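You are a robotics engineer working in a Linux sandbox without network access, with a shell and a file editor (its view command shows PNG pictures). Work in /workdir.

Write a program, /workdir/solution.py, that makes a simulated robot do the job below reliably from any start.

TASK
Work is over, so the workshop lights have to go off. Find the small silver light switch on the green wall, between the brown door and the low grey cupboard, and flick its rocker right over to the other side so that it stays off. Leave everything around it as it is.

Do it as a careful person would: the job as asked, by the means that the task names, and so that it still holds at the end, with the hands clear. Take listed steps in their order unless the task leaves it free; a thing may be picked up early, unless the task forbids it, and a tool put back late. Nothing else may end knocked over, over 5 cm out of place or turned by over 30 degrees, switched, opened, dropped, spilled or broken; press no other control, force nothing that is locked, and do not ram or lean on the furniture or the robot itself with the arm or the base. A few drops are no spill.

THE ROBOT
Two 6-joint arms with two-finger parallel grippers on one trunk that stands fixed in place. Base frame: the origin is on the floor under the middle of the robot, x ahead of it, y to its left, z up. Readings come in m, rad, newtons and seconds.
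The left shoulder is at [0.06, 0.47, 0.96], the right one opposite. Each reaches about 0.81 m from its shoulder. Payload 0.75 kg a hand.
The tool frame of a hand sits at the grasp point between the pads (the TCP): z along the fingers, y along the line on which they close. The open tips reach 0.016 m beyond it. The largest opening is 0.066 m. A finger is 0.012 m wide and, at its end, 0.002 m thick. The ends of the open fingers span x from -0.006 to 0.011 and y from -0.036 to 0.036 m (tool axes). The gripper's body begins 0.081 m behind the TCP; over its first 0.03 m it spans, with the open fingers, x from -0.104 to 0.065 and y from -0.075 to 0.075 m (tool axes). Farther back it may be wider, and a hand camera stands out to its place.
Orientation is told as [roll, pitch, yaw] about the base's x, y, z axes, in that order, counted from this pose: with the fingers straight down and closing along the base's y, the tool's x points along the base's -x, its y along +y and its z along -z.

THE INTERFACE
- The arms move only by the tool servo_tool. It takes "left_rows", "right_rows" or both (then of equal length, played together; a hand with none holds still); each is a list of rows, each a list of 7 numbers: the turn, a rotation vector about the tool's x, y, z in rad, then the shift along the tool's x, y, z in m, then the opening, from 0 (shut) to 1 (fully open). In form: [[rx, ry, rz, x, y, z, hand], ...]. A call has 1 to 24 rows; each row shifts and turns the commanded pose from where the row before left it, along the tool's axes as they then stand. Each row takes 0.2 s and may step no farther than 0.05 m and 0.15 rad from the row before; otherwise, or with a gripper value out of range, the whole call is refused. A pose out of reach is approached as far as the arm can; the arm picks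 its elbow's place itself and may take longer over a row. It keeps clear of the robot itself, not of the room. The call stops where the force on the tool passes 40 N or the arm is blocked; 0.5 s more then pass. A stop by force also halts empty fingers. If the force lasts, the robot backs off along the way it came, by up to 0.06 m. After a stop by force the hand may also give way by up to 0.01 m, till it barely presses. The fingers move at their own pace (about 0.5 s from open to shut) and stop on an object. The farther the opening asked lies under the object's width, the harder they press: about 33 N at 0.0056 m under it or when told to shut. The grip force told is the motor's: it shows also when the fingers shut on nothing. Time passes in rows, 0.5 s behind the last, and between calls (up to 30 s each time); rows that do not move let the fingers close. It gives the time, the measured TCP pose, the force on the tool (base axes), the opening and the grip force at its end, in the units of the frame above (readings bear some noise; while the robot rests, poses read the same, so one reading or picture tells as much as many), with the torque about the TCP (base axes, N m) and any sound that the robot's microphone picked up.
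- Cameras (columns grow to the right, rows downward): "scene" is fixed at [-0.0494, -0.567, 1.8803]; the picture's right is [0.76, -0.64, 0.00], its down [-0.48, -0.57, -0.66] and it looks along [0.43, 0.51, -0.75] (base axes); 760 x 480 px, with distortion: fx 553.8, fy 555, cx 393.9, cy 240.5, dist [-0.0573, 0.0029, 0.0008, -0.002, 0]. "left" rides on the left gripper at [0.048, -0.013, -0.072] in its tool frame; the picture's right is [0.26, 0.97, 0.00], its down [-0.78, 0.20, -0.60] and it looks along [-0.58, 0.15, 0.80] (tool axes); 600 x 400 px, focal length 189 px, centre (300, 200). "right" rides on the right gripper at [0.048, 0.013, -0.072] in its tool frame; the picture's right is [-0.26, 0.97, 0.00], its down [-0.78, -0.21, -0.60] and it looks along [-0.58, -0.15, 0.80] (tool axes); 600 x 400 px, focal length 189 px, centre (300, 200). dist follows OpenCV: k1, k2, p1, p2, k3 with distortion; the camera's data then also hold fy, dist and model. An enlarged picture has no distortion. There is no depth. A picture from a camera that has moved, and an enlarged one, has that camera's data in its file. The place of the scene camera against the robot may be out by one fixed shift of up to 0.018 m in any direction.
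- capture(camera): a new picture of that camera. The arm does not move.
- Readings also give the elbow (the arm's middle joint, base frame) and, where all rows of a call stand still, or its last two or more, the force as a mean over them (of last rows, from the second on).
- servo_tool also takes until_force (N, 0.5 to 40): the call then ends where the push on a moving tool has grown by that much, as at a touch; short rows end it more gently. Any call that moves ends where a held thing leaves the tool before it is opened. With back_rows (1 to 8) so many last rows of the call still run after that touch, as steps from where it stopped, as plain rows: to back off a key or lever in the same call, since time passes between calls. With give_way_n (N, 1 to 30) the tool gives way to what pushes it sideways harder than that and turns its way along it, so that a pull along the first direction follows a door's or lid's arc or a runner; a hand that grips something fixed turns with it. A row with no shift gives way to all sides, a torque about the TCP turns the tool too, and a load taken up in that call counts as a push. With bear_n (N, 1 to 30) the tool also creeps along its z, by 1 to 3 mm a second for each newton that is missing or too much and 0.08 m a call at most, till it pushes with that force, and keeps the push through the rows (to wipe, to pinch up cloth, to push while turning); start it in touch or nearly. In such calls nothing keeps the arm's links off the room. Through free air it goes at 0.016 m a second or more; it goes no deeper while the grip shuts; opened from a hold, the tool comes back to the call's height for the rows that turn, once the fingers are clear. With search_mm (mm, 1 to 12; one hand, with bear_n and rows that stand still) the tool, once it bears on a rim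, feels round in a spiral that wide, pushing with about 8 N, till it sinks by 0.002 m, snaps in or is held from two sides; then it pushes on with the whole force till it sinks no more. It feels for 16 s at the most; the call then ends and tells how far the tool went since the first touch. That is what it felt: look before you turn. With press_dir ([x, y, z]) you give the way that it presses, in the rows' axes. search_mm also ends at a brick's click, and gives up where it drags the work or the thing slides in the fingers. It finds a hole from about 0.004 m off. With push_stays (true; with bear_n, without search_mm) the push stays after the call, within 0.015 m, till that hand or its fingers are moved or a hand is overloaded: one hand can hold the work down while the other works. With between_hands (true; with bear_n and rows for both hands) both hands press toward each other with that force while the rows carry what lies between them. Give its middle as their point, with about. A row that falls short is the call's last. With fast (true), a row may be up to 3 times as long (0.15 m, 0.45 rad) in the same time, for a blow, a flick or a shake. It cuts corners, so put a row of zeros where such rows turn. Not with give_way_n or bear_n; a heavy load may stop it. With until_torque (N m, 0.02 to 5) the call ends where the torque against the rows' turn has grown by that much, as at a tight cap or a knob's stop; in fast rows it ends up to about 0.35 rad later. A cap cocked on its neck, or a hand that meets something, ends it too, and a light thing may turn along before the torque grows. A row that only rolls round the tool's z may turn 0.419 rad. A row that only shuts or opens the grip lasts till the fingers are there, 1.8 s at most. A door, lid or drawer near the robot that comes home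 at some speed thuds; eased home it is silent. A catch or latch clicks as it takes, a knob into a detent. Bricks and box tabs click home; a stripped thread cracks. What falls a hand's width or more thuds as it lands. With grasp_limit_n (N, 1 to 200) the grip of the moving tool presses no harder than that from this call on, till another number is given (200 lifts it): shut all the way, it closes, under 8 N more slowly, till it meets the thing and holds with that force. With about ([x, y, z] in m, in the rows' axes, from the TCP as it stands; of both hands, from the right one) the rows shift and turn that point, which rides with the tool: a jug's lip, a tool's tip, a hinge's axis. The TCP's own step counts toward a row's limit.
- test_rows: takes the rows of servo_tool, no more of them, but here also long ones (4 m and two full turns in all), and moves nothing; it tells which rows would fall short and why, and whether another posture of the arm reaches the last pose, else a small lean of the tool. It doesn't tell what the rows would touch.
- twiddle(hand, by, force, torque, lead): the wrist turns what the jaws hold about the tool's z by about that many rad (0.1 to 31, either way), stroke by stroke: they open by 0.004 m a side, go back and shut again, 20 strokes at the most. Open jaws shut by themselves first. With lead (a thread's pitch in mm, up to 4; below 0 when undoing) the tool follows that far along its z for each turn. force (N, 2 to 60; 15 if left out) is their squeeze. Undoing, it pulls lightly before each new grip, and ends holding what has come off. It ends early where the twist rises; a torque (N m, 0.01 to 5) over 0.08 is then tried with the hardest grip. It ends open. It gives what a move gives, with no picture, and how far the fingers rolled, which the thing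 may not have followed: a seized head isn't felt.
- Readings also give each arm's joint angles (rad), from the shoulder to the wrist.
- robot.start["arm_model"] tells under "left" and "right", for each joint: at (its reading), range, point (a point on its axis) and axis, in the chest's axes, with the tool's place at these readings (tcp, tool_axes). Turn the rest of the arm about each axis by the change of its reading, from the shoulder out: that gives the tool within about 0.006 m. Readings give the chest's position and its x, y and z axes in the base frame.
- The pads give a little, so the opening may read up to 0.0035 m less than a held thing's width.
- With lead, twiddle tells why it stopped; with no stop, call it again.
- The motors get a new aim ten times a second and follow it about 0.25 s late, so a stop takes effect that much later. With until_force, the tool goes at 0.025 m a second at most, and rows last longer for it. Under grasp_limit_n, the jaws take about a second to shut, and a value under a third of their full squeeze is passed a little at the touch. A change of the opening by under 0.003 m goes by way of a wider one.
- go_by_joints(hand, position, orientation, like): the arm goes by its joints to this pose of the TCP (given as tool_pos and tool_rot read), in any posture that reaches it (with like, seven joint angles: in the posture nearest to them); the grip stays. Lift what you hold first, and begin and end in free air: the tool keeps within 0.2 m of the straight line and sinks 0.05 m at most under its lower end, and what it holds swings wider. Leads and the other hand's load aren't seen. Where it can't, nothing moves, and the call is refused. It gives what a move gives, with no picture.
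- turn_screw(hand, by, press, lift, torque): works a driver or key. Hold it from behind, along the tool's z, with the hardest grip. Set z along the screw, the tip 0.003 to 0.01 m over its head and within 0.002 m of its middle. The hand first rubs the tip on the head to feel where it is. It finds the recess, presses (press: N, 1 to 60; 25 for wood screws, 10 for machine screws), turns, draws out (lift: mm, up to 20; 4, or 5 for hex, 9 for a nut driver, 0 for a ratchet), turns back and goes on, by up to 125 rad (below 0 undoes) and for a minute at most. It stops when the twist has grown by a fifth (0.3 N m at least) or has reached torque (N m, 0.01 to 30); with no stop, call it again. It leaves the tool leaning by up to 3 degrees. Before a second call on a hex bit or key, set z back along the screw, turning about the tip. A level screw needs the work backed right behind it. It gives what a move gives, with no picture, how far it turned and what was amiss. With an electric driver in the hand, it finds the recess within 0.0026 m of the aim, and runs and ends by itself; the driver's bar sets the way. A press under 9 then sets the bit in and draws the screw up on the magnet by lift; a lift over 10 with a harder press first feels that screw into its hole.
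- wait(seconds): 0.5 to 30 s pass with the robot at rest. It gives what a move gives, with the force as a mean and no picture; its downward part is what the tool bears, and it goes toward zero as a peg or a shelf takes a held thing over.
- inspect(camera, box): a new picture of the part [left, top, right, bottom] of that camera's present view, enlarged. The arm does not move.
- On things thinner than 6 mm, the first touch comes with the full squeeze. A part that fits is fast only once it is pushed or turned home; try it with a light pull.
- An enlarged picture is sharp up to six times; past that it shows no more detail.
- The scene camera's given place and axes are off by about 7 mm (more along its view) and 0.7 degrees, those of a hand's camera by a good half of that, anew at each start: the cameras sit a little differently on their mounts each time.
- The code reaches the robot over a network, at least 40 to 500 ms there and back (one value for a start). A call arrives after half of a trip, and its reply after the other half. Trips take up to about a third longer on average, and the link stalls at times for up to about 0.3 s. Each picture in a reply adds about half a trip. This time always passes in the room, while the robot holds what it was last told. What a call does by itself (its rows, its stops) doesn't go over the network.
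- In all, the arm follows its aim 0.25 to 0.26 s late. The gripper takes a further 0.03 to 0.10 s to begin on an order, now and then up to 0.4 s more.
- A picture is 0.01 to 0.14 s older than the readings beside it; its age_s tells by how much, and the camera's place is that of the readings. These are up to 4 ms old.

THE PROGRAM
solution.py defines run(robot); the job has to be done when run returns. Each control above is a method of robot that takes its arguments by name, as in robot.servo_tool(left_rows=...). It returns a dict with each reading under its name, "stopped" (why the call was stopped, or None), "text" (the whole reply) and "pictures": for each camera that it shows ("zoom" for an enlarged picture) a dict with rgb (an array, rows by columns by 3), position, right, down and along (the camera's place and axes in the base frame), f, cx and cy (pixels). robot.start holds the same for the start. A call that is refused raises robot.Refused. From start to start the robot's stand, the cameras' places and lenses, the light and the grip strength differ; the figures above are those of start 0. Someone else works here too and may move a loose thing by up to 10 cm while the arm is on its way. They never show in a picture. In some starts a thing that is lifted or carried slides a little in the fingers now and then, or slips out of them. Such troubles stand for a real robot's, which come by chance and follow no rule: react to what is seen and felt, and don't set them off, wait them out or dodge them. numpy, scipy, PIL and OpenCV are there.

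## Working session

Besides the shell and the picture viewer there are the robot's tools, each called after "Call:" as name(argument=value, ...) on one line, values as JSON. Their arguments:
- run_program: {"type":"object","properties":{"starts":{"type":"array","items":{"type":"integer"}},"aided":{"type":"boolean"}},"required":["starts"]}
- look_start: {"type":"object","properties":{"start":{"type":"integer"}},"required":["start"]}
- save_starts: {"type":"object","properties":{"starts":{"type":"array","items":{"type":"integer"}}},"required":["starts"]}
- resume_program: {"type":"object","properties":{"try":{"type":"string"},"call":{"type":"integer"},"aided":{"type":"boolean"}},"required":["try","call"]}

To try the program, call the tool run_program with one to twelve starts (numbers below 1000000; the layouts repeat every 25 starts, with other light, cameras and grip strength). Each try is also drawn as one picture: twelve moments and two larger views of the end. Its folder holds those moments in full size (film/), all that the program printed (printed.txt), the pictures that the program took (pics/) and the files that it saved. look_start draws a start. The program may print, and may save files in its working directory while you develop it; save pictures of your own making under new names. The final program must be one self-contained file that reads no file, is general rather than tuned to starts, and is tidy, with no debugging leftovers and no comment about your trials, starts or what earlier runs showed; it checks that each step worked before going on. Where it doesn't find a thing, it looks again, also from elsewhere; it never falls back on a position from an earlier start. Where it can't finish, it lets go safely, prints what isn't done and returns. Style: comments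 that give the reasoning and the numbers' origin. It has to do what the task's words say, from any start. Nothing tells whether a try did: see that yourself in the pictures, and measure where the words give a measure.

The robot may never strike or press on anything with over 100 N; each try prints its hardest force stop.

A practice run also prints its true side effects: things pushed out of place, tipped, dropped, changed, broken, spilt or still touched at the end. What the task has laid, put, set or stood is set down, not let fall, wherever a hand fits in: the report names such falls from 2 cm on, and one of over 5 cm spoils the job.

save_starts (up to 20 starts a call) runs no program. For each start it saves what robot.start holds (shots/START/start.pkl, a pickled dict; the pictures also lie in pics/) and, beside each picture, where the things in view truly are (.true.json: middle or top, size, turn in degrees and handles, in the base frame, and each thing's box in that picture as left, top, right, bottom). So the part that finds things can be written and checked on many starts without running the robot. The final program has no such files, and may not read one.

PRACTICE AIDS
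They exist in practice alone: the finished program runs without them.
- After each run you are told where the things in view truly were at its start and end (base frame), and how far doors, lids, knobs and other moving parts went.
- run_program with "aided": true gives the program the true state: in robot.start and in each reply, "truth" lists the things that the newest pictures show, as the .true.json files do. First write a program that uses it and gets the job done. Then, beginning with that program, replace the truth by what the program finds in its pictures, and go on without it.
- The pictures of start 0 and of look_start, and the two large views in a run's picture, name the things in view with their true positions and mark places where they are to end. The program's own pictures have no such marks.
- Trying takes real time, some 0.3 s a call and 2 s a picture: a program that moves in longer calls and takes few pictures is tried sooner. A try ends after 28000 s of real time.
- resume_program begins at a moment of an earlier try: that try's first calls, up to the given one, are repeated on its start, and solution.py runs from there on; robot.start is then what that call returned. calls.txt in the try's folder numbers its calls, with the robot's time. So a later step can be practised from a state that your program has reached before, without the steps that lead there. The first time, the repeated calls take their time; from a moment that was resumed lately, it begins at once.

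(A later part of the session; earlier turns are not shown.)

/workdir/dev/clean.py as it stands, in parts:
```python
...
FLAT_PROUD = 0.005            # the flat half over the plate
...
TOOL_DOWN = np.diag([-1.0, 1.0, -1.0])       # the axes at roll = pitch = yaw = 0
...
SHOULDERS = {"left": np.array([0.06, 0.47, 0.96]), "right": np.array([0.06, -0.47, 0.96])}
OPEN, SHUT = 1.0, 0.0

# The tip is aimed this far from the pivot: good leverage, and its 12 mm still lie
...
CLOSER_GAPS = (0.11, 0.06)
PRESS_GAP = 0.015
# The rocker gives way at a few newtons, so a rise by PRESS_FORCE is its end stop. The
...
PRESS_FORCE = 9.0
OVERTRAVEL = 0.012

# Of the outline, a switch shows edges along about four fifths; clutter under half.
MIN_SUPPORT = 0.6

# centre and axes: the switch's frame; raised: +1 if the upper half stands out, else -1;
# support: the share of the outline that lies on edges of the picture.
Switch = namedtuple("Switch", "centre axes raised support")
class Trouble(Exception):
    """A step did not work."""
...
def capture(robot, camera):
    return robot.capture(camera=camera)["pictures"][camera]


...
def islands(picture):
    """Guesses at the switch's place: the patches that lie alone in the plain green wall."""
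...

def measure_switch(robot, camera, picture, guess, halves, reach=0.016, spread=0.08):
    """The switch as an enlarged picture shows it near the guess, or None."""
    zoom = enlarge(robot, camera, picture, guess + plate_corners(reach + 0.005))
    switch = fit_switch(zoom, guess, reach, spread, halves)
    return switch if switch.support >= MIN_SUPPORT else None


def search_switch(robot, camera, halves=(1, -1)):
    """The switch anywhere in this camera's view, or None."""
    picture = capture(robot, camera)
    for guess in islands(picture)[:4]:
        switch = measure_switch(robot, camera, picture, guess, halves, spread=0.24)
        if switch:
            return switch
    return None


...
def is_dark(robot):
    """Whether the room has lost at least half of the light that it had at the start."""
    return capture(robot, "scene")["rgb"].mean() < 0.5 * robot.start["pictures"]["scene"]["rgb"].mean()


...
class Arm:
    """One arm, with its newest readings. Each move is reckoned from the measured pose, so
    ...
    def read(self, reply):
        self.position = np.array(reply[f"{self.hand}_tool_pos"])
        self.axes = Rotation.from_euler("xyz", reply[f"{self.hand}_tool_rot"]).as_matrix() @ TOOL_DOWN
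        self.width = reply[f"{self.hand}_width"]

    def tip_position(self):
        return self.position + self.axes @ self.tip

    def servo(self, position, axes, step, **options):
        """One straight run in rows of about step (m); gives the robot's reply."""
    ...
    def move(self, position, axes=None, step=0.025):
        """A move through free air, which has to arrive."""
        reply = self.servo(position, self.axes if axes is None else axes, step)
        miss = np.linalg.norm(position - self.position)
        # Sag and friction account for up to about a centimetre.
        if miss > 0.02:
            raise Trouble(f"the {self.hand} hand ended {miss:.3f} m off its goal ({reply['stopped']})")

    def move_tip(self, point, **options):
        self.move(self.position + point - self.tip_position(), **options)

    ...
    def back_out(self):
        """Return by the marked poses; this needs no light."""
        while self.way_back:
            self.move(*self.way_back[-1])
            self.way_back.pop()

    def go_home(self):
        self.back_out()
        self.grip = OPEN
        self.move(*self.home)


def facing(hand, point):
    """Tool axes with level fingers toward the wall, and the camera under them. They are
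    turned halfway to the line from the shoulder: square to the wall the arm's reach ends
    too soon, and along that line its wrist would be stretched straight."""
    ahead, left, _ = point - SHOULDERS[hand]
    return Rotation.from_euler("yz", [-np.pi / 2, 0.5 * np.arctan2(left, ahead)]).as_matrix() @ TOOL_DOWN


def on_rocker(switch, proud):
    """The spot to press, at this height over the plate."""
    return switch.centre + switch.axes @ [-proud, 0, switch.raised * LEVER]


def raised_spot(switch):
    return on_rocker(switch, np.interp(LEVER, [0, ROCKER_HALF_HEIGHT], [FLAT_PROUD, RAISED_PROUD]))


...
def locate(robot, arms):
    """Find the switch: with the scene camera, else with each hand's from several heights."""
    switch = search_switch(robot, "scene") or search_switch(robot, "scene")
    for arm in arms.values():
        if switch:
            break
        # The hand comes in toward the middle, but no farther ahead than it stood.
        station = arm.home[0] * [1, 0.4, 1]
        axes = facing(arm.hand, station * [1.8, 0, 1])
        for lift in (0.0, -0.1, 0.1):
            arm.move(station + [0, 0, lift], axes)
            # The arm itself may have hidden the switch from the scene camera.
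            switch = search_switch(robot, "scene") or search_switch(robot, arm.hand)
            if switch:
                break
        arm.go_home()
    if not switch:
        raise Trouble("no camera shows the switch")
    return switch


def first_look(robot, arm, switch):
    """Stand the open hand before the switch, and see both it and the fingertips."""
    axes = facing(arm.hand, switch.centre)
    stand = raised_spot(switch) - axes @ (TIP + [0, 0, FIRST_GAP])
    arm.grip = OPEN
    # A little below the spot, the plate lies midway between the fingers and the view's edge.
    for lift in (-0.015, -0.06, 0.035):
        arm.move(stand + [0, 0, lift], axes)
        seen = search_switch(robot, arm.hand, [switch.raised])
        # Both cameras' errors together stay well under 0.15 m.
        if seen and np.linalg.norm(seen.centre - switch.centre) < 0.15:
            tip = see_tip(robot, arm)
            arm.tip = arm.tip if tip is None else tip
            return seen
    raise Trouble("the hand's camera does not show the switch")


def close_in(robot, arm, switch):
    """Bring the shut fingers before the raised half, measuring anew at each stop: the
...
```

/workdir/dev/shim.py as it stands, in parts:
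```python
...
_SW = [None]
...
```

View /workdir/runs/006_start14/film.png

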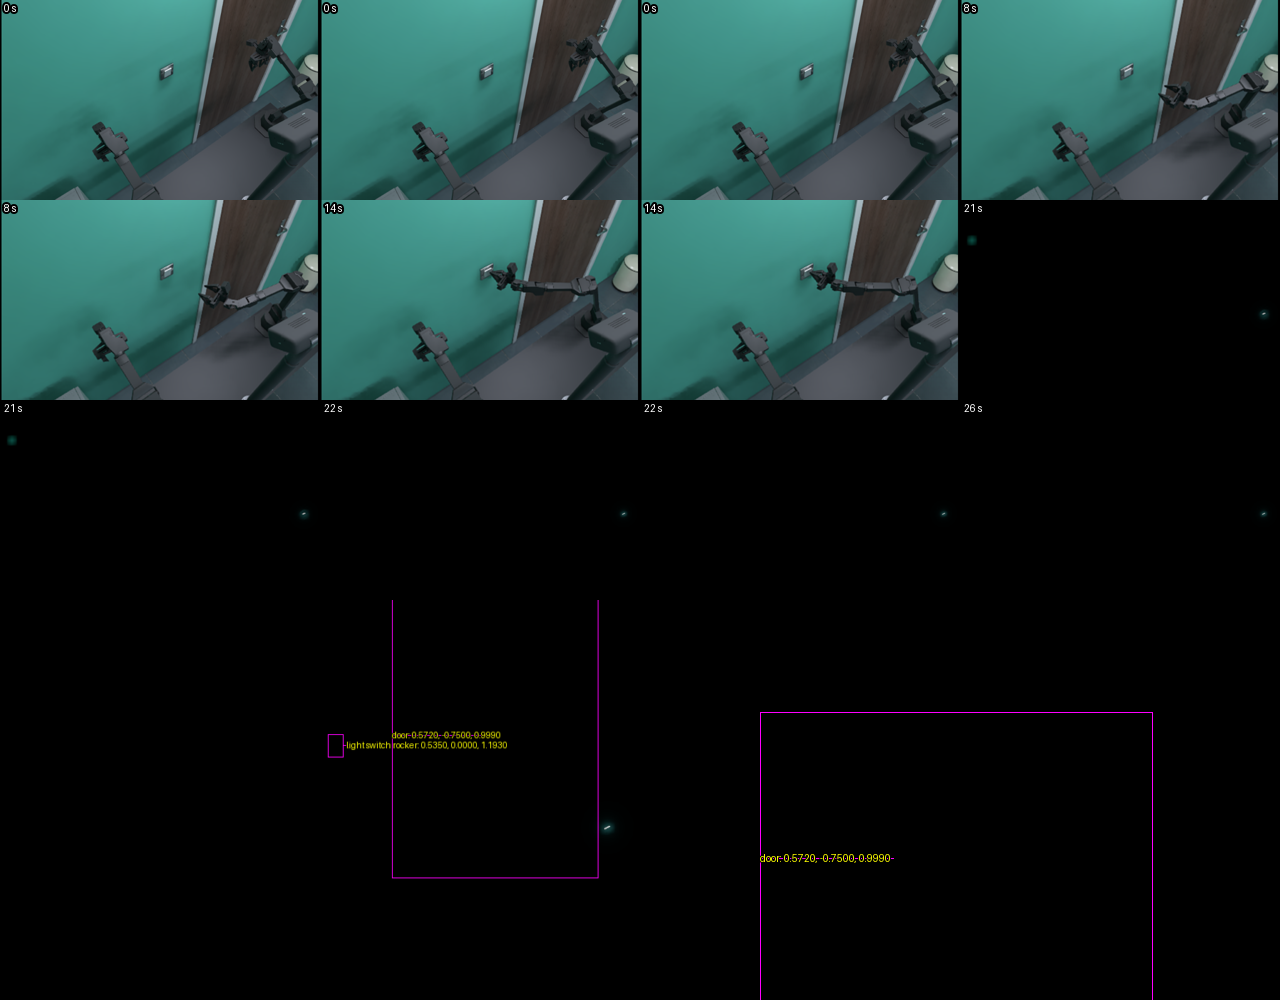

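```bash
cd /workdir; cat runs/006_start14/calls.txt; ls runs/006_start14/pics runs/006_start14/film
```

```text
1 0.1 s capture
2 0.2 s inspect
3 2.7 s inspect
4 8.1 s servo_tool
5 8.1 s capture
6 8.2 s inspect
7 8.7 s capture
8 8.8 s inspect
9 10.4 s servo_tool
10 10.4 s capture
11 10.5 s inspect
12 12.2 s servo_tool
13 12.3 s capture
14 12.4 s inspect
15 14.5 s servo_tool
16 17.3 s servo_tool
17 18.5 s servo_tool
18 20.6 s servo_tool
19 22.2 s wait
20 22.2 s capture
21 26.2 s servo_tool
runs/006_start14/film:
00_0s.png
01_0s.png
02_0s.png
03_8s.png
04_8s.png
05_14s.png
06_14s.png
07_21s.png
08_21s.png
09_22s.png
10_22s.png
11_26s.png

runs/006_start14/pics:
000_left.json
000_left.png
000_right.json
000_right.png
000_scene.json
000_scene.png
001_scene.json
001_scene.png
002_zoom.json
002_zoom.png
003_zoom.json
003_zoom.png
006_right.json
006_right.png
007_zoom.json
007_zoom.png
008_right.json
008_right.png
009_zoom.json
009_zoom.png
011_right.json
011_right.png
012_zoom.json
012_zoom.png
014_right.json
014_right.png
015_zoom.json
015_zoom.png
023_scene.json
023_scene.png
```

```bash
cd /workdir; cat > dev/shim2.py <<'E'

_press0 = press
def press(arm, switch):
    c = _press0(arm, switch)
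    lift = 0.0 if int(arm.robot.start["pictures"]["scene"]["position"][1] > 0) else 0.4
    print("lift", lift)
    d = arm.axes.T @ (switch.axes @ [-0.004, 0, 0.004*lift])
    for i in range(9):
        r = arm.robot.servo_tool(**{arm.hand+"_rows": [[0,0,0,*map(float,d),0]]}); arm.read(r)
        print("   back", switch.axes.T@(arm.tip_position()-switch.centre)*1000)
    return c
E
cat dev/clean.py dev/shim.py dev/shim2.py > solution.py
```

```text
(no output)
```

Call:
run_program(starts=[1,7,332,29])

```text
start 1: the program ran to its end; ended at 38 s after 29 calls; force stops 0; side effects: none; picture: runs/007_start1/film.png
truly, at the start (base frame, m): light switch rocker middle [0.585, 0.0, 1.193], turned to 7.0 degrees (shut -7.0, open 7.0)
truly, at the end (base frame, m): light switch rocker middle [0.585, 0.0, 1.193], turned to -7.0 degrees (shut -7.0, open 7.0)
truly, parts that move: light switch rocker turns from -7 (shut) to 7 (open) degrees: 7 at the start, -7 to 7 on the way, -7 at the end
fit f=3451 [ 589.7   -0.5 1187. ] [0.2 0.  0. ] 1 0.84
fit f=585 [ 576.9    7.4 1176. ] [3.4 1.5 1.7] 1 0.83
tip right [ 6.9  7.1 10.2]
fit f=380 [ 572.5    5.3 1179.1] [ 4.8  1.7 -1.1] 1 0.71
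fit f=295 [ 578.     6.4 1183.3] [3.6 1.6 1.7] 1 0.77
  servo miss [ 0.2  0.5 -0.4] tip on switch [-23.9   0.5  16.5] [-14.9, -17.6, -4.3] None 
  servo miss [-15.5   1.8   1.8] tip on switch [-8.5  2.4 18.3] [8.9, 13.5, 5.8] click stopped in row 10 
lift 0.0
   back [-9.2  3.5 10.4]
   back [-11.5   5.    1.8]
   back [-14.4   5.5  -0.7]
   back [-18.9   4.7   0.2]
   back [-23.7   5.3  -0.1]
   back [-27.6   5.3   0.5]
   back [-31.8   5.5   0.3]
   back [-36.    5.9   0.3]
   back [-40.    5.3   0.6]
  servo miss [-6.5 -4.1 12. ] tip on switch None [-9.6, -10.3, -6.2] None 
  servo miss [-5.5 -6.   1.6] tip on switch None [-8.9, 0.6, -12.5] None 
The light is off.

start 7: the program ran to its end; ended at 33 s after 29 calls; force stops 0; side effects: none; picture: runs/007_start7/film.png
truly, at the start (base frame, m): light switch rocker middle [0.585, 0.0, 1.193], turned to 7.0 degrees (shut -7.0, open 7.0)
truly, at the end (base frame, m): light switch rocker middle [0.585, 0.0, 1.193], turned to -7.0 degrees (shut -7.0, open 7.0)
truly, parts that move: light switch rocker turns from -7 (shut) to 7 (open) degrees: 7 at the start, -7 to 7 on the way, -7 at the end
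fit f=3724 [ 573.7   -6.8 1173.1] [-0.8  0.8  0.4] 1 0.84
fit f=692 [ 587.4   -1.5 1196.1] [2.  1.8 0. ] 1 0.81
tip right [ 0.   1.9 13. ]
fit f=402 [ 587.2    0.3 1195. ] [ 1.9 -1.6  0.4] 1 0.82
fit f=319 [ 587.6    0.5 1194.6] [ 1.8 -1.5  0.1] 1 0.76
  servo miss [0.6 1.3 0.1] tip on switch [-23.5   1.3  17.1] [-13.3, -17.7, -5.0] None 
  servo miss [-14.4   2.1   0.3] tip on switch [-7.4  2.1 17.6] [4.5, 8.4, 3.4] click stopped in row 11 
lift 0.4
   back [-8.5  3.5 11.3]
   back [-10.8   5.3   4.6]
   back [-14.5   6.1   3.2]
   back [-18.1   6.6   5.1]
   back [-22.2   6.4   7.4]
   back [-27.2   6.9   9.4]
   back [-30.7   6.6  10.6]
   back [-34.9   6.7  13. ]
   back [-38.9   7.   14.7]
  servo miss [-4.6 -3.8  7. ] tip on switch None [-5.1, -5.6, -4.5] None 
The light is off.

start 332: the program ran to its end; ended at 38 s after 29 calls; force stops 0; side effects: none; picture: runs/007_start332/film.png
truly, at the start (base frame, m): light switch rocker middle [0.585, 0.0, 1.193], turned to 7.0 degrees (shut -7.0, open 7.0)
truly, at the end (base frame, m): light switch rocker middle [0.585, 0.0, 1.193], turned to -7.0 degrees (shut -7.0, open 7.0)
truly, parts that move: light switch rocker turns from -7 (shut) to 7 (open) degrees: 7 at the start, -7 to 7 on the way, -7 at the end
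fit f=2546 [ 577.   -20.2 1204.5] [-1.9  0.8 -0.3] 1 0.74
fit f=615 [ 592.6    1.1 1194.7] [ 1.4 -1.2  1.4] 1 0.83
tip right [-0.3  0.4 18.9]
fit f=414 [ 593.2    1.6 1194.2] [ 1.2 -1.5  0.5] 1 0.81
fit f=330 [ 593.4    1.4 1193.8] [ 1.2 -1.4  1.1] 1 0.77
  servo miss [-0.9  1.9 -0.2] tip on switch [-24.9   2.   16.8] [-15.0, -17.1, -4.8] None 
  servo miss [-13.9   2.4   1.2] tip on switch [-6.9  2.7 18.5] [4.5, 6.6, 2.4] click stopped in row 12 
lift 0.4
   back [-8.1  3.8 12.9]
   back [-10.6   6.    4.1]
   back [-13.6   6.4   4.4]
   back [-18.1   6.6   6.1]
   back [-22.5   7.2   7.1]
   back [-25.8   6.7  10.1]
   back [-30.3   6.3  11.8]
   back [-34.1   6.7  13.5]
   back [-38.3   7.3  15.2]
  servo miss [-4.3 -3.7  7. ] tip on switch None [-4.9, -5.2, -3.9] None 
The light is off.

start 29: the program ran to its end; ended at 31 s after 29 calls; force stops 0; side effects: none; picture: runs/007_start29/film.png
truly, at the start (base frame, m): light switch rocker middle [0.585, 0.0, 1.193], turned to 7.0 degrees (shut -7.0, open 7.0)
truly, at the end (base frame, m): light switch rocker middle [0.585, 0.0, 1.193], turned to -7.0 degrees (shut -7.0, open 7.0)
truly, parts that move: light switch rocker turns from -7 (shut) to 7 (open) degrees: 7 at the start, -7 to 7 on the way, -7 at the end
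fit f=2574 [ 607.6  -13.6 1123.8] [2.  1.4 0. ] 1 0.75
fit f=767 [ 614.9  -45.3 1187.2] [ 0.5  3.2 -6.3] 1 0.77
tip right [ 0.4  8.7 15.4]
fit f=398 [ 617.4  -32.4 1189.6] [ 1.1 -0.1 -3.1] 1 0.76
fit f=316 [ 616.5  -27.1 1189.8] [ 0.8  1.7 -3.1] 1 0.76
  servo miss [ 0.3  1.3 -0.6] tip on switch [-23.8   1.3  16.3] [-14.7, -13.4, -3.5] None 
  servo miss [-18.6   3.7   2.4] tip on switch [-11.9   2.8  18.9] [6.8, 6.6, 3.3] click stopped in row 9 (
lift 0.0
   back [-12.3   3.5  12.1]
   back [-14.8   5.6   4.7]
   back [-17.6   6.8  -0.8]
   back [-22.1   6.9  -1.3]
   back [-26.5   6.7  -0.3]
   back [-30.6   7.5   0.4]
   back [-33.6   6.8  -0.8]
   back [-38.4   7.2   0.1]
   back [-43.    7.7   0.7]
  servo miss [-6.2 -4.6 12.9] tip on switch None [-8.4, -7.9, -4.3] None 
  servo miss [-8.2 -4.9 -0.1] tip on switch None [-8.7, 1.1, -10.5] None 
The light is off.
```

```bash
cd /workdir; python3 - <<'E'
from PIL import Image
import glob
sheet=Image.new('RGB',(1800,1200))
for j,d in enumerate(['007_start29','007_start1','006_start25']):
    fs=sorted(glob.glob(f'runs/{d}/pics/*.png'))[3:]
    hand=[f for f in fs if 'right.png' in f or 'left.png' in f]
    z=[f for f in fs if f>hand[1] and 'zoom' in f]
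    for k,f in enumerate([hand[0],z[0],z[2]]): sheet.paste(Image.open(f),(k*600,j*400))
sheet.save('dev/a.png')
E
```

```text
(no output)
```

View /workdir/dev/a.png

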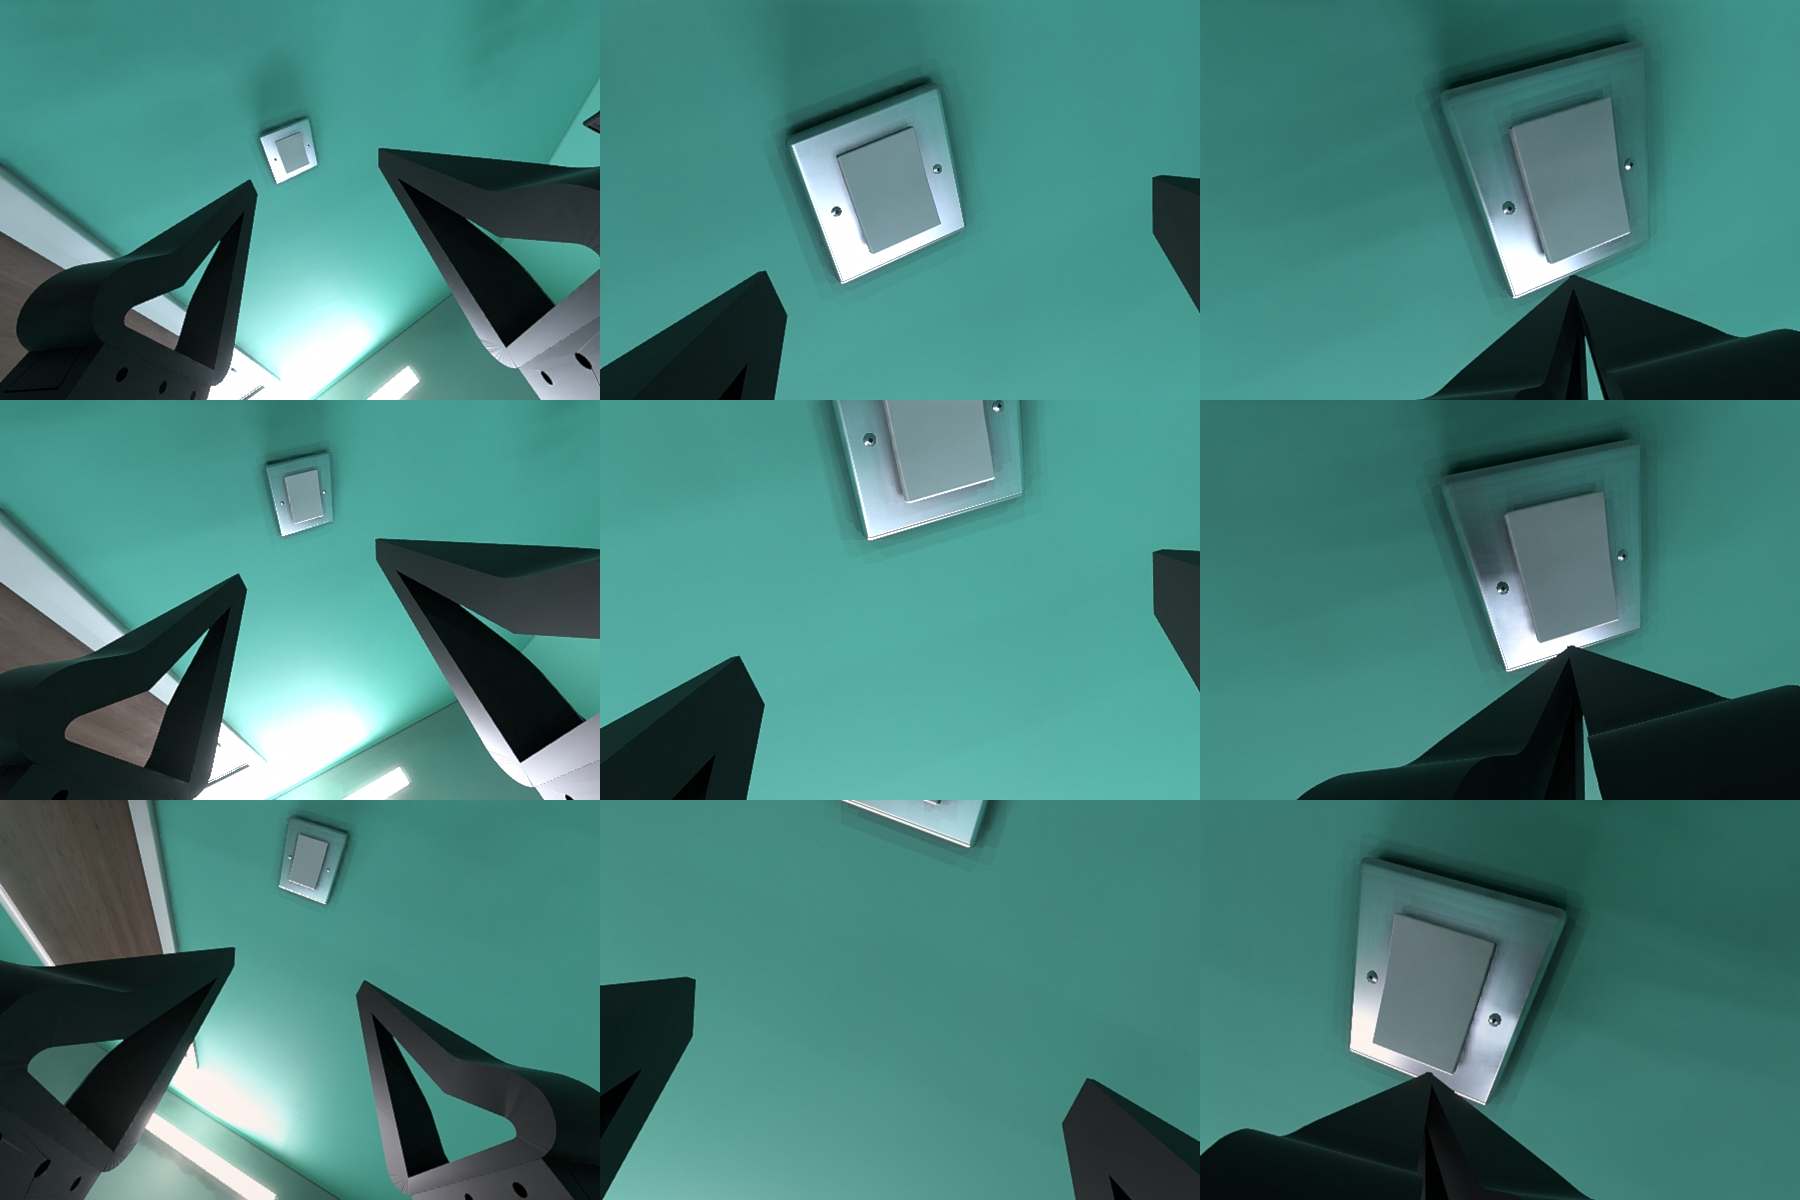

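```bash
cd /workdir; python3 - <<'E'
s=open('dev/clean.py').read()
def rep(a,b):
    global s
    assert s.count(a)==1,a
    s=s.replace(a,b)
rep('''OPEN, SHUT = 1.0, 0.0
''','''REACH = 0.81
OPEN, SHUT = 1.0, 0.0
''')
rep('''OVERTRAVEL = 0.012

# Of the outline, a switch shows edges along about four fifths; clutter under half.
''','''OVERTRAVEL = 0.012
# When the outstretched arm turns back, its shoulder sticks for some 1.3 degrees, which
# is this much at the tip. Meanwhile the elbow bends and the tip sinks.
SHOULDER_SLACK = 0.016

# A switch shows edges along about four fifths of its outline, clutter along half at most.
''')
rep('''    picture = capture(robot, camera)
    for guess in islands(picture)[:4]:
        switch = measure_switch(robot, camera, picture, guess, halves, spread=0.24)
        if switch:
            return switch
    return None
''','''    picture = capture(robot, camera)
    # A patch's size gives its distance only roughly, hence the slack and the wide spread.
    guesses = [guess for guess in islands(picture) if within_reach(guess, slack=0.25)]
    fits = [measure_switch(robot, camera, picture, guess, halves, spread=0.24) for guess in guesses[:4]]
    fits = [fit for fit in fits if fit and within_reach(fit.centre, slack=0.05)]
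    return max(fits, key=lambda fit: fit.support, default=None)
''')
rep('''def measure_switch(robot''','''def within_reach(point, slack):
    return any(point[0] > shoulder[0] and np.linalg.norm(point - shoulder) < REACH + slack
               for shoulder in SHOULDERS.values())


def measure_switch(robot''')
rep('''        # Sag and friction account for up to about a centimetre.
        if miss > 0.02:''','''        # Sag and the joints' friction account for up to 2 cm.
        if miss > 0.03:''')
rep('''def facing(hand, point):
    """Tool axes with level fingers toward the wall, and the camera under them. They are
    turned halfway to the line from the shoulder: square to the wall the arm's reach ends
    too soon, and along that line its wrist would be stretched straight."""
    ahead, left, _ = point - SHOULDERS[hand]
    return Rotation.from_euler("yz", [-np.pi / 2, 0.5 * np.arctan2(left, ahead)]).as_matrix() @ TOOL_DOWN
''','''def facing(hand, point):
    """Tool axes with level fingers toward the wall, and the camera under them. They are
    turned halfway to the line from the shoulder to the point: square to the wall the arm's
    reach ends too soon, and along that line its wrist would be stretched straight."""
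    ahead, left, _ = point - SHOULDERS[hand]
    return Rotation.from_euler("yz", [-np.pi / 2, 0.5 * np.arctan2(left, ahead)]).as_matrix() @ TOOL_DOWN
''')
rep('''        # The hand comes in toward the middle, but no farther ahead than it stood.
        station = arm.home[0] * [1, 0.4, 1]
        axes = facing(arm.hand, station * [1.8, 0, 1])
        for lift in (0.0, -0.1, 0.1):
            arm.move(station + [0, 0, lift], axes)
''','''        # The hand comes halfway in toward the middle, but no farther ahead than it stood.
        station = arm.home[0] * [1, 0.5, 1]
        for lift in (0.0, 0.12, -0.1):
            arm.move(station + [0, 0, lift], facing(arm.hand, station))
''')
rep('''    for lift in (-0.015, -0.06, 0.035):''','''    for lift in (-0.025, 0.03, -0.08):''')
i=s.index('def press(arm, switch):')
s=s[:i]+'''def press(arm, switch):
    """Push the raised half to its end stop, square to the wall, and lift off it again.
    Tells whether it clicked."""
    inward = switch.axes[:, 0]
    pressed = on_rocker(switch, FLAT_PROUD)
    arm.move_tip(raised_spot(switch) - PRESS_GAP * inward, step=0.01)
    clicked = False
    for _ in range(3):
        beyond = max((arm.tip_position() - pressed) @ inward, 0) + OVERTRAVEL
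        goal = arm.position + pressed + beyond * inward - arm.tip_position()
        # Rows of 2 mm: the stop comes 0.25 s late, which then adds only some 6 N.
        reply = arm.servo(goal, arm.axes, 0.002, until_force=PRESS_FORCE)
        clicked = clicked or "click" in str(reply.get("heard"))
        # The joints' friction can pass for a touch, so a silent stop well short of the
        # rocker is not the end; nor is a push that has met nothing yet.
        if reply["stopped"] and (clicked or (pressed - arm.tip_position()) @ inward < 0.008):
            break
    # A sinking tip could wipe the rocker back by its lower half. So the slack is taken
    # up first, on an arc round the shoulder, which is about half as far back as up.
    arm.servo(arm.position + SHOULDER_SLACK * ([0, 0, 1] - 0.5 * arm.axes[:, 2]), arm.axes, 0.01)
    arm.move(arm.position - 0.03 * inward, step=0.01)
    return clicked


def switch_off(robot, arms):
    """Press until the room is dark; raises Trouble where that cannot be had."""
    switch = locate(robot, arms)
    arm = arms["left" if switch.centre[1] >= 0 else "right"]
    # Pressing the flat half does nothing, so after two presses in vain it is safe to
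    # doubt the picture and try the other half once.
    for raised in switch.raised * np.array([1, 1, -1, 1]):
        clicked, amiss = False, "the rocker did not go over"
        try:
            seen = first_look(robot, arm, switch._replace(raised=raised))
            clicked = press(arm, close_in(robot, arm, seen))
        except Trouble as trouble:
            amiss = str(trouble)
        arm.back_out()
        if is_dark(robot):
            return
        # A rocker that has gone over is never pressed back.
        again = search_switch(robot, "scene") if clicked else None
        if again and again.raised == -raised:
            raise Trouble("the rocker is over, but the room is still lit")
    raise Trouble(amiss)


def run(robot):
    arms = {hand: Arm(robot, hand) for hand in SHOULDERS}
    amiss = "it came on again"
    try:
        switch_off(robot, arms)
    except (Trouble, robot.Refused) as trouble:
        amiss = str(trouble)
    for arm in arms.values():
        try:
            if np.linalg.norm(arm.position - arm.home[0]) > 0.03:
                arm.go_home()
        except (Trouble, robot.Refused) as trouble:
            print(f"The {arm.hand} hand is not back at rest: {trouble}.")
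    # By now a rocker that was only half over would have sprung back.
    print("The light is off." if is_dark(robot) else f"Not done, the light is still on: {amiss}.")
'''
open('dev/clean.py','w').write(s)
E
cat > dev/shim2.py <<'E'

_s1 = Arm.servo
def _s2(self, position, axes, step, **o):
    d = position - self.position
    if _SW[0] is not None and not o and abs(d[2]-SHOULDER_SLACK) < .002:
        for i in range(4):
            r = self.robot.servo_tool(**{self.hand+"_rows": [[0,0,0,*map(float,self.axes.T@d/4),0]]}); self.read(r)
            print("   lift", _SW[0].axes.T@(self.tip_position()-_SW[0].centre)*1000, r[self.hand+"_wrist_force"])
        return r
    if _SW[0] is not None and not o and d[0] < -.025:
        for i in range(6):
            r = self.robot.servo_tool(**{self.hand+"_rows": [[0,0,0,*map(float,self.axes.T@d/6),0]]}); self.read(r)
            print("   back", _SW[0].axes.T@(self.tip_position()-_SW[0].centre)*1000)
        return r
    return _s1(self, position, axes, step, **o)
Arm.servo = _s2
E
cat dev/clean.py dev/shim.py dev/shim2.py > solution.py
```

```text
(no output)
```

Call:
run_program(starts=[1,3,11])

```text
start 1: the program ran to its end; ended at 36 s after 29 calls; force stops 0; side effects: none; picture: runs/008_start1/film.png
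truly, at the start (base frame, m): light switch rocker middle [0.585, 0.0, 1.193], turned to 7.0 degrees (shut -7.0, open 7.0)
truly, at the end (base frame, m): light switch rocker middle [0.585, 0.0, 1.193], turned to -7.0 degrees (shut -7.0, open 7.0)
truly, parts that move: light switch rocker turns from -7 (shut) to 7 (open) degrees: 7 at the start, -7 to 7 on the way, -7 at the end
fit f=3451 [ 589.7   -0.5 1187. ] [0.2 0.  0. ] 1 0.84
fit f=605 [ 577.2    6.1 1175.3] [3.5 2.1 0.9] 1 0.81
tip right [ 6.5  7.1 10.2]
fit f=375 [ 577.2    7.  1180.7] [3.5 1.1 1.3] 1 0.79
fit f=299 [ 579.     6.6 1183.5] [3.5 3.1 3.1] 1 0.78
  servo miss [-0.1  0.7  0.4] tip on switch [-24.2   0.7  17.3] [-15.1, -17.7, -4.3] None 
  servo miss [-17.    1.6   3.5] tip on switch [-10.1   2.7  19.5] [7.8, 10.7, 4.7] click stopped in row 9 (
   lift [-10.    2.9  18.3] [2.4, 2.7, -1.8]
   lift [-10.8   2.9  17. ] [1.7, 0.8, -4.1]
   lift [-11.3   3.   15.7] [-0.5, -1.3, -5.9]
   lift [-12.2   3.6  14.8] [5.3, 4.8, -4.9]
   back [-16.9   4.6  17.3]
   back [-22.7   5.   18.2]
   back [-27.5   4.9  18. ]
   back [-32.8   4.4  18.5]
   back [-38.4   5.5  17.7]
   back [-43.7   4.9  18.2]
  servo miss [-6.8 -5.1  1.6] tip on switch None [-8.7, 0.9, -12.1] None 
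The light is off.

start 3: the program ran to its end; ended at 37 s after 30 calls; force stops 0; side effects: none; picture: runs/008_start3/film.png
truly, at the start (base frame, m): light switch rocker middle [0.535, 0.05, 1.193], turned to 7.0 degrees (shut -7.0, open 7.0); door middle [0.572, -0.7, 0.999], turned to 0.0 degrees (shut 0.0, open 100.0)
truly, at the end (base frame, m): light switch rocker middle [0.535, 0.05, 1.193], turned to -7.0 degrees (shut -7.0, open 7.0); door middle [0.572, -0.7, 0.999], turned to 0.0 degrees (shut 0.0, open 100.0)
truly, parts that move: light switch rocker turns from -7 (shut) to 7 (open) degrees: 7 at the start, -7 to 7 on the way, -7 at the end; door turns from 0 (shut) to 100 (open) degrees: 0 at the start, 0 to 0 on the way, 0 at the end
fit f=3733 [ 570.2   50.7 1152.1] [ 0.7  1.1 -1. ] 1 0.83
fit f=3590 [416.6 785.  818.5] [ 1.7  1.2 -2. ] 1 0.42
fit f=656 [ 554.7   66.9 1186.7] [ 1.2 -1.6  2.8] 1 0.87
tip left [-4.5  4.3 21.6]
fit f=426 [ 553.    64.6 1190.6] [ 1.2 -0.4  1.7] 1 0.87
fit f=347 [ 553.2   63.9 1192.8] [ 1.  -0.7  1.8] 1 0.88
  servo miss [ 0.4 -1.5  0.9] tip on switch [-23.7  -1.5  18. ] [-10.4, 12.2, -3.8] None 
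  servo miss [-16.   -2.9   1.9] tip on switch [-9.1 -2.4 19.2] [3.3, -5.3, 3.2] click stopped in row 11 
   lift [-9.2 -2.3 17.5] [4.2, -2.6, -1.0]
   lift [-9.5 -2.6 16.1] [6.7, -6.0, -1.7]
   lift [-10.2  -3.1  14.3] [2.0, -0.8, -5.1]
   lift [-11.8  -3.5  14.5] [2.2, -0.4, -7.1]
   back [-17.   -3.4  21.4]
   back [-21.5  -3.1  21.3]
   back [-27.1  -3.3  21.6]
   back [-31.4  -3.9  21.2]
   back [-37.2  -3.2  21.9]
   back [-41.7  -3.7  22.5]
The light is off.

start 11: the program ran to its end; ended at 31 s after 29 calls; force stops 0; side effects: none; picture: runs/008_start11/film.png
truly, at the start (base frame, m): light switch rocker middle [0.535, 0.0, 1.193], turned to 7.0 degrees (shut -7.0, open 7.0); door middle [0.572, -0.75, 0.999], turned to 0.0 degrees (shut 0.0, open 100.0)
truly, at the end (base frame, m): light switch rocker middle [0.535, 0.0, 1.193], turned to -7.0 degrees (shut -7.0, open 7.0); door middle [0.572, -0.75, 0.999], turned to 0.0 degrees (shut 0.0, open 100.0)
truly, parts that move: light switch rocker turns from -7 (shut) to 7 (open) degrees: 7 at the start, -7 to 7 on the way, -7 at the end; door turns from 0 (shut) to 100 (open) degrees: 0 at the start, 0 to 0 on the way, 0 at the end
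fit f=3016 [ 552.6  -23.3 1181.6] [-0.  -0.2 -0.5] 1 0.83
fit f=591 [ 540.7  -13.  1175.8] [-0.7  2.5 -1.2] 1 0.82
tip right [ 2.6  1.4 14.1]
fit f=402 [ 545.    -9.1 1181.3] [-0.8  2.9  0.7] 1 0.8
fit f=317 [ 543.9   -8.9 1184.2] [-0.4  2.4  0.9] 1 0.75
  servo miss [ 0.3  0.2 -0.4] tip on switch [-23.8   0.2  16.6] [-10.8, -13.5, -4.2] None 
  servo miss [-17.4   2.4   2. ] tip on switch [-10.4   2.7  18.3] [3.6, 5.5, 3.6] click stopped in row 10 
   lift [-10.6   2.4  17.5] [2.0, 3.1, -1.4]
   lift [-11.    2.5  15.7] [1.5, 2.2, -3.8]
   lift [-11.1   2.6  15.1] [5.6, 5.3, -3.0]
   lift [-12.7   3.4  13.7] [2.0, -0.1, -7.1]
   back [-17.8   3.7  17.7]
   back [-22.9   3.5  18.6]
   back [-27.1   4.3  19.4]
   back [-32.4   3.9  18.9]
   back [-37.6   2.9  19.7]
   back [-43.7   3.3  19.7]
The light is off.
```

```bash
cd /workdir; sed -i 's/^PRESS_GAP = 0.015/PRESS_GAP = 0.02/' dev/clean.py; cat > dev/shim3.py <<'E'

_MODE = [None]; _N = {}
def _count(k):
    _N[k] = _N.get(k, 0) + 1; return _N[k]
_search = search_switch
def search_switch(robot, camera, halves=(1, -1)):
    m = _MODE[0]
    if m == "none" or (m in ("noscene", "onlyright") and camera == "scene"): return None
    if m == "onlyright" and camera == "left" and _count("l") <= 3: return None
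    if m == "look" and camera != "scene" and _count("look") <= 2: return None
    s = _search(robot, camera, halves)
    if m == "half" and camera == "scene" and _count("half") == 1: s = s._replace(raised=-1)
    return s
_close = close_in
def close_in(robot, arm, switch):
    s = _close(robot, arm, switch)
    if _MODE[0] == "miss" and _count("miss") == 1: s = s._replace(centre=s.centre + [0, 0.033, 0])
    if _MODE[0] == "deep": s = s._replace(centre=s.centre - [0.02, 0, 0])
    return s
_tip2 = see_tip
def see_tip(robot, arm):
    return None if _MODE[0] == "look" else _tip2(robot, arm)
_run2 = run
def run(robot):
    _MODE[0] = {-0.0494: "noscene", 0.1083: "onlyright", -0.3485: "half", -0.2187: "miss", -0.2375: "look", -0.3916: "none", 0.0375: "deep"}[round(float(robot.start["pictures"]["scene"]["position"][0]), 4)]
    print("MODE", _MODE[0]); _run2(robot)
E
cat dev/clean.py dev/shim.py dev/shim3.py > solution.py
```

```text
(no output)
```

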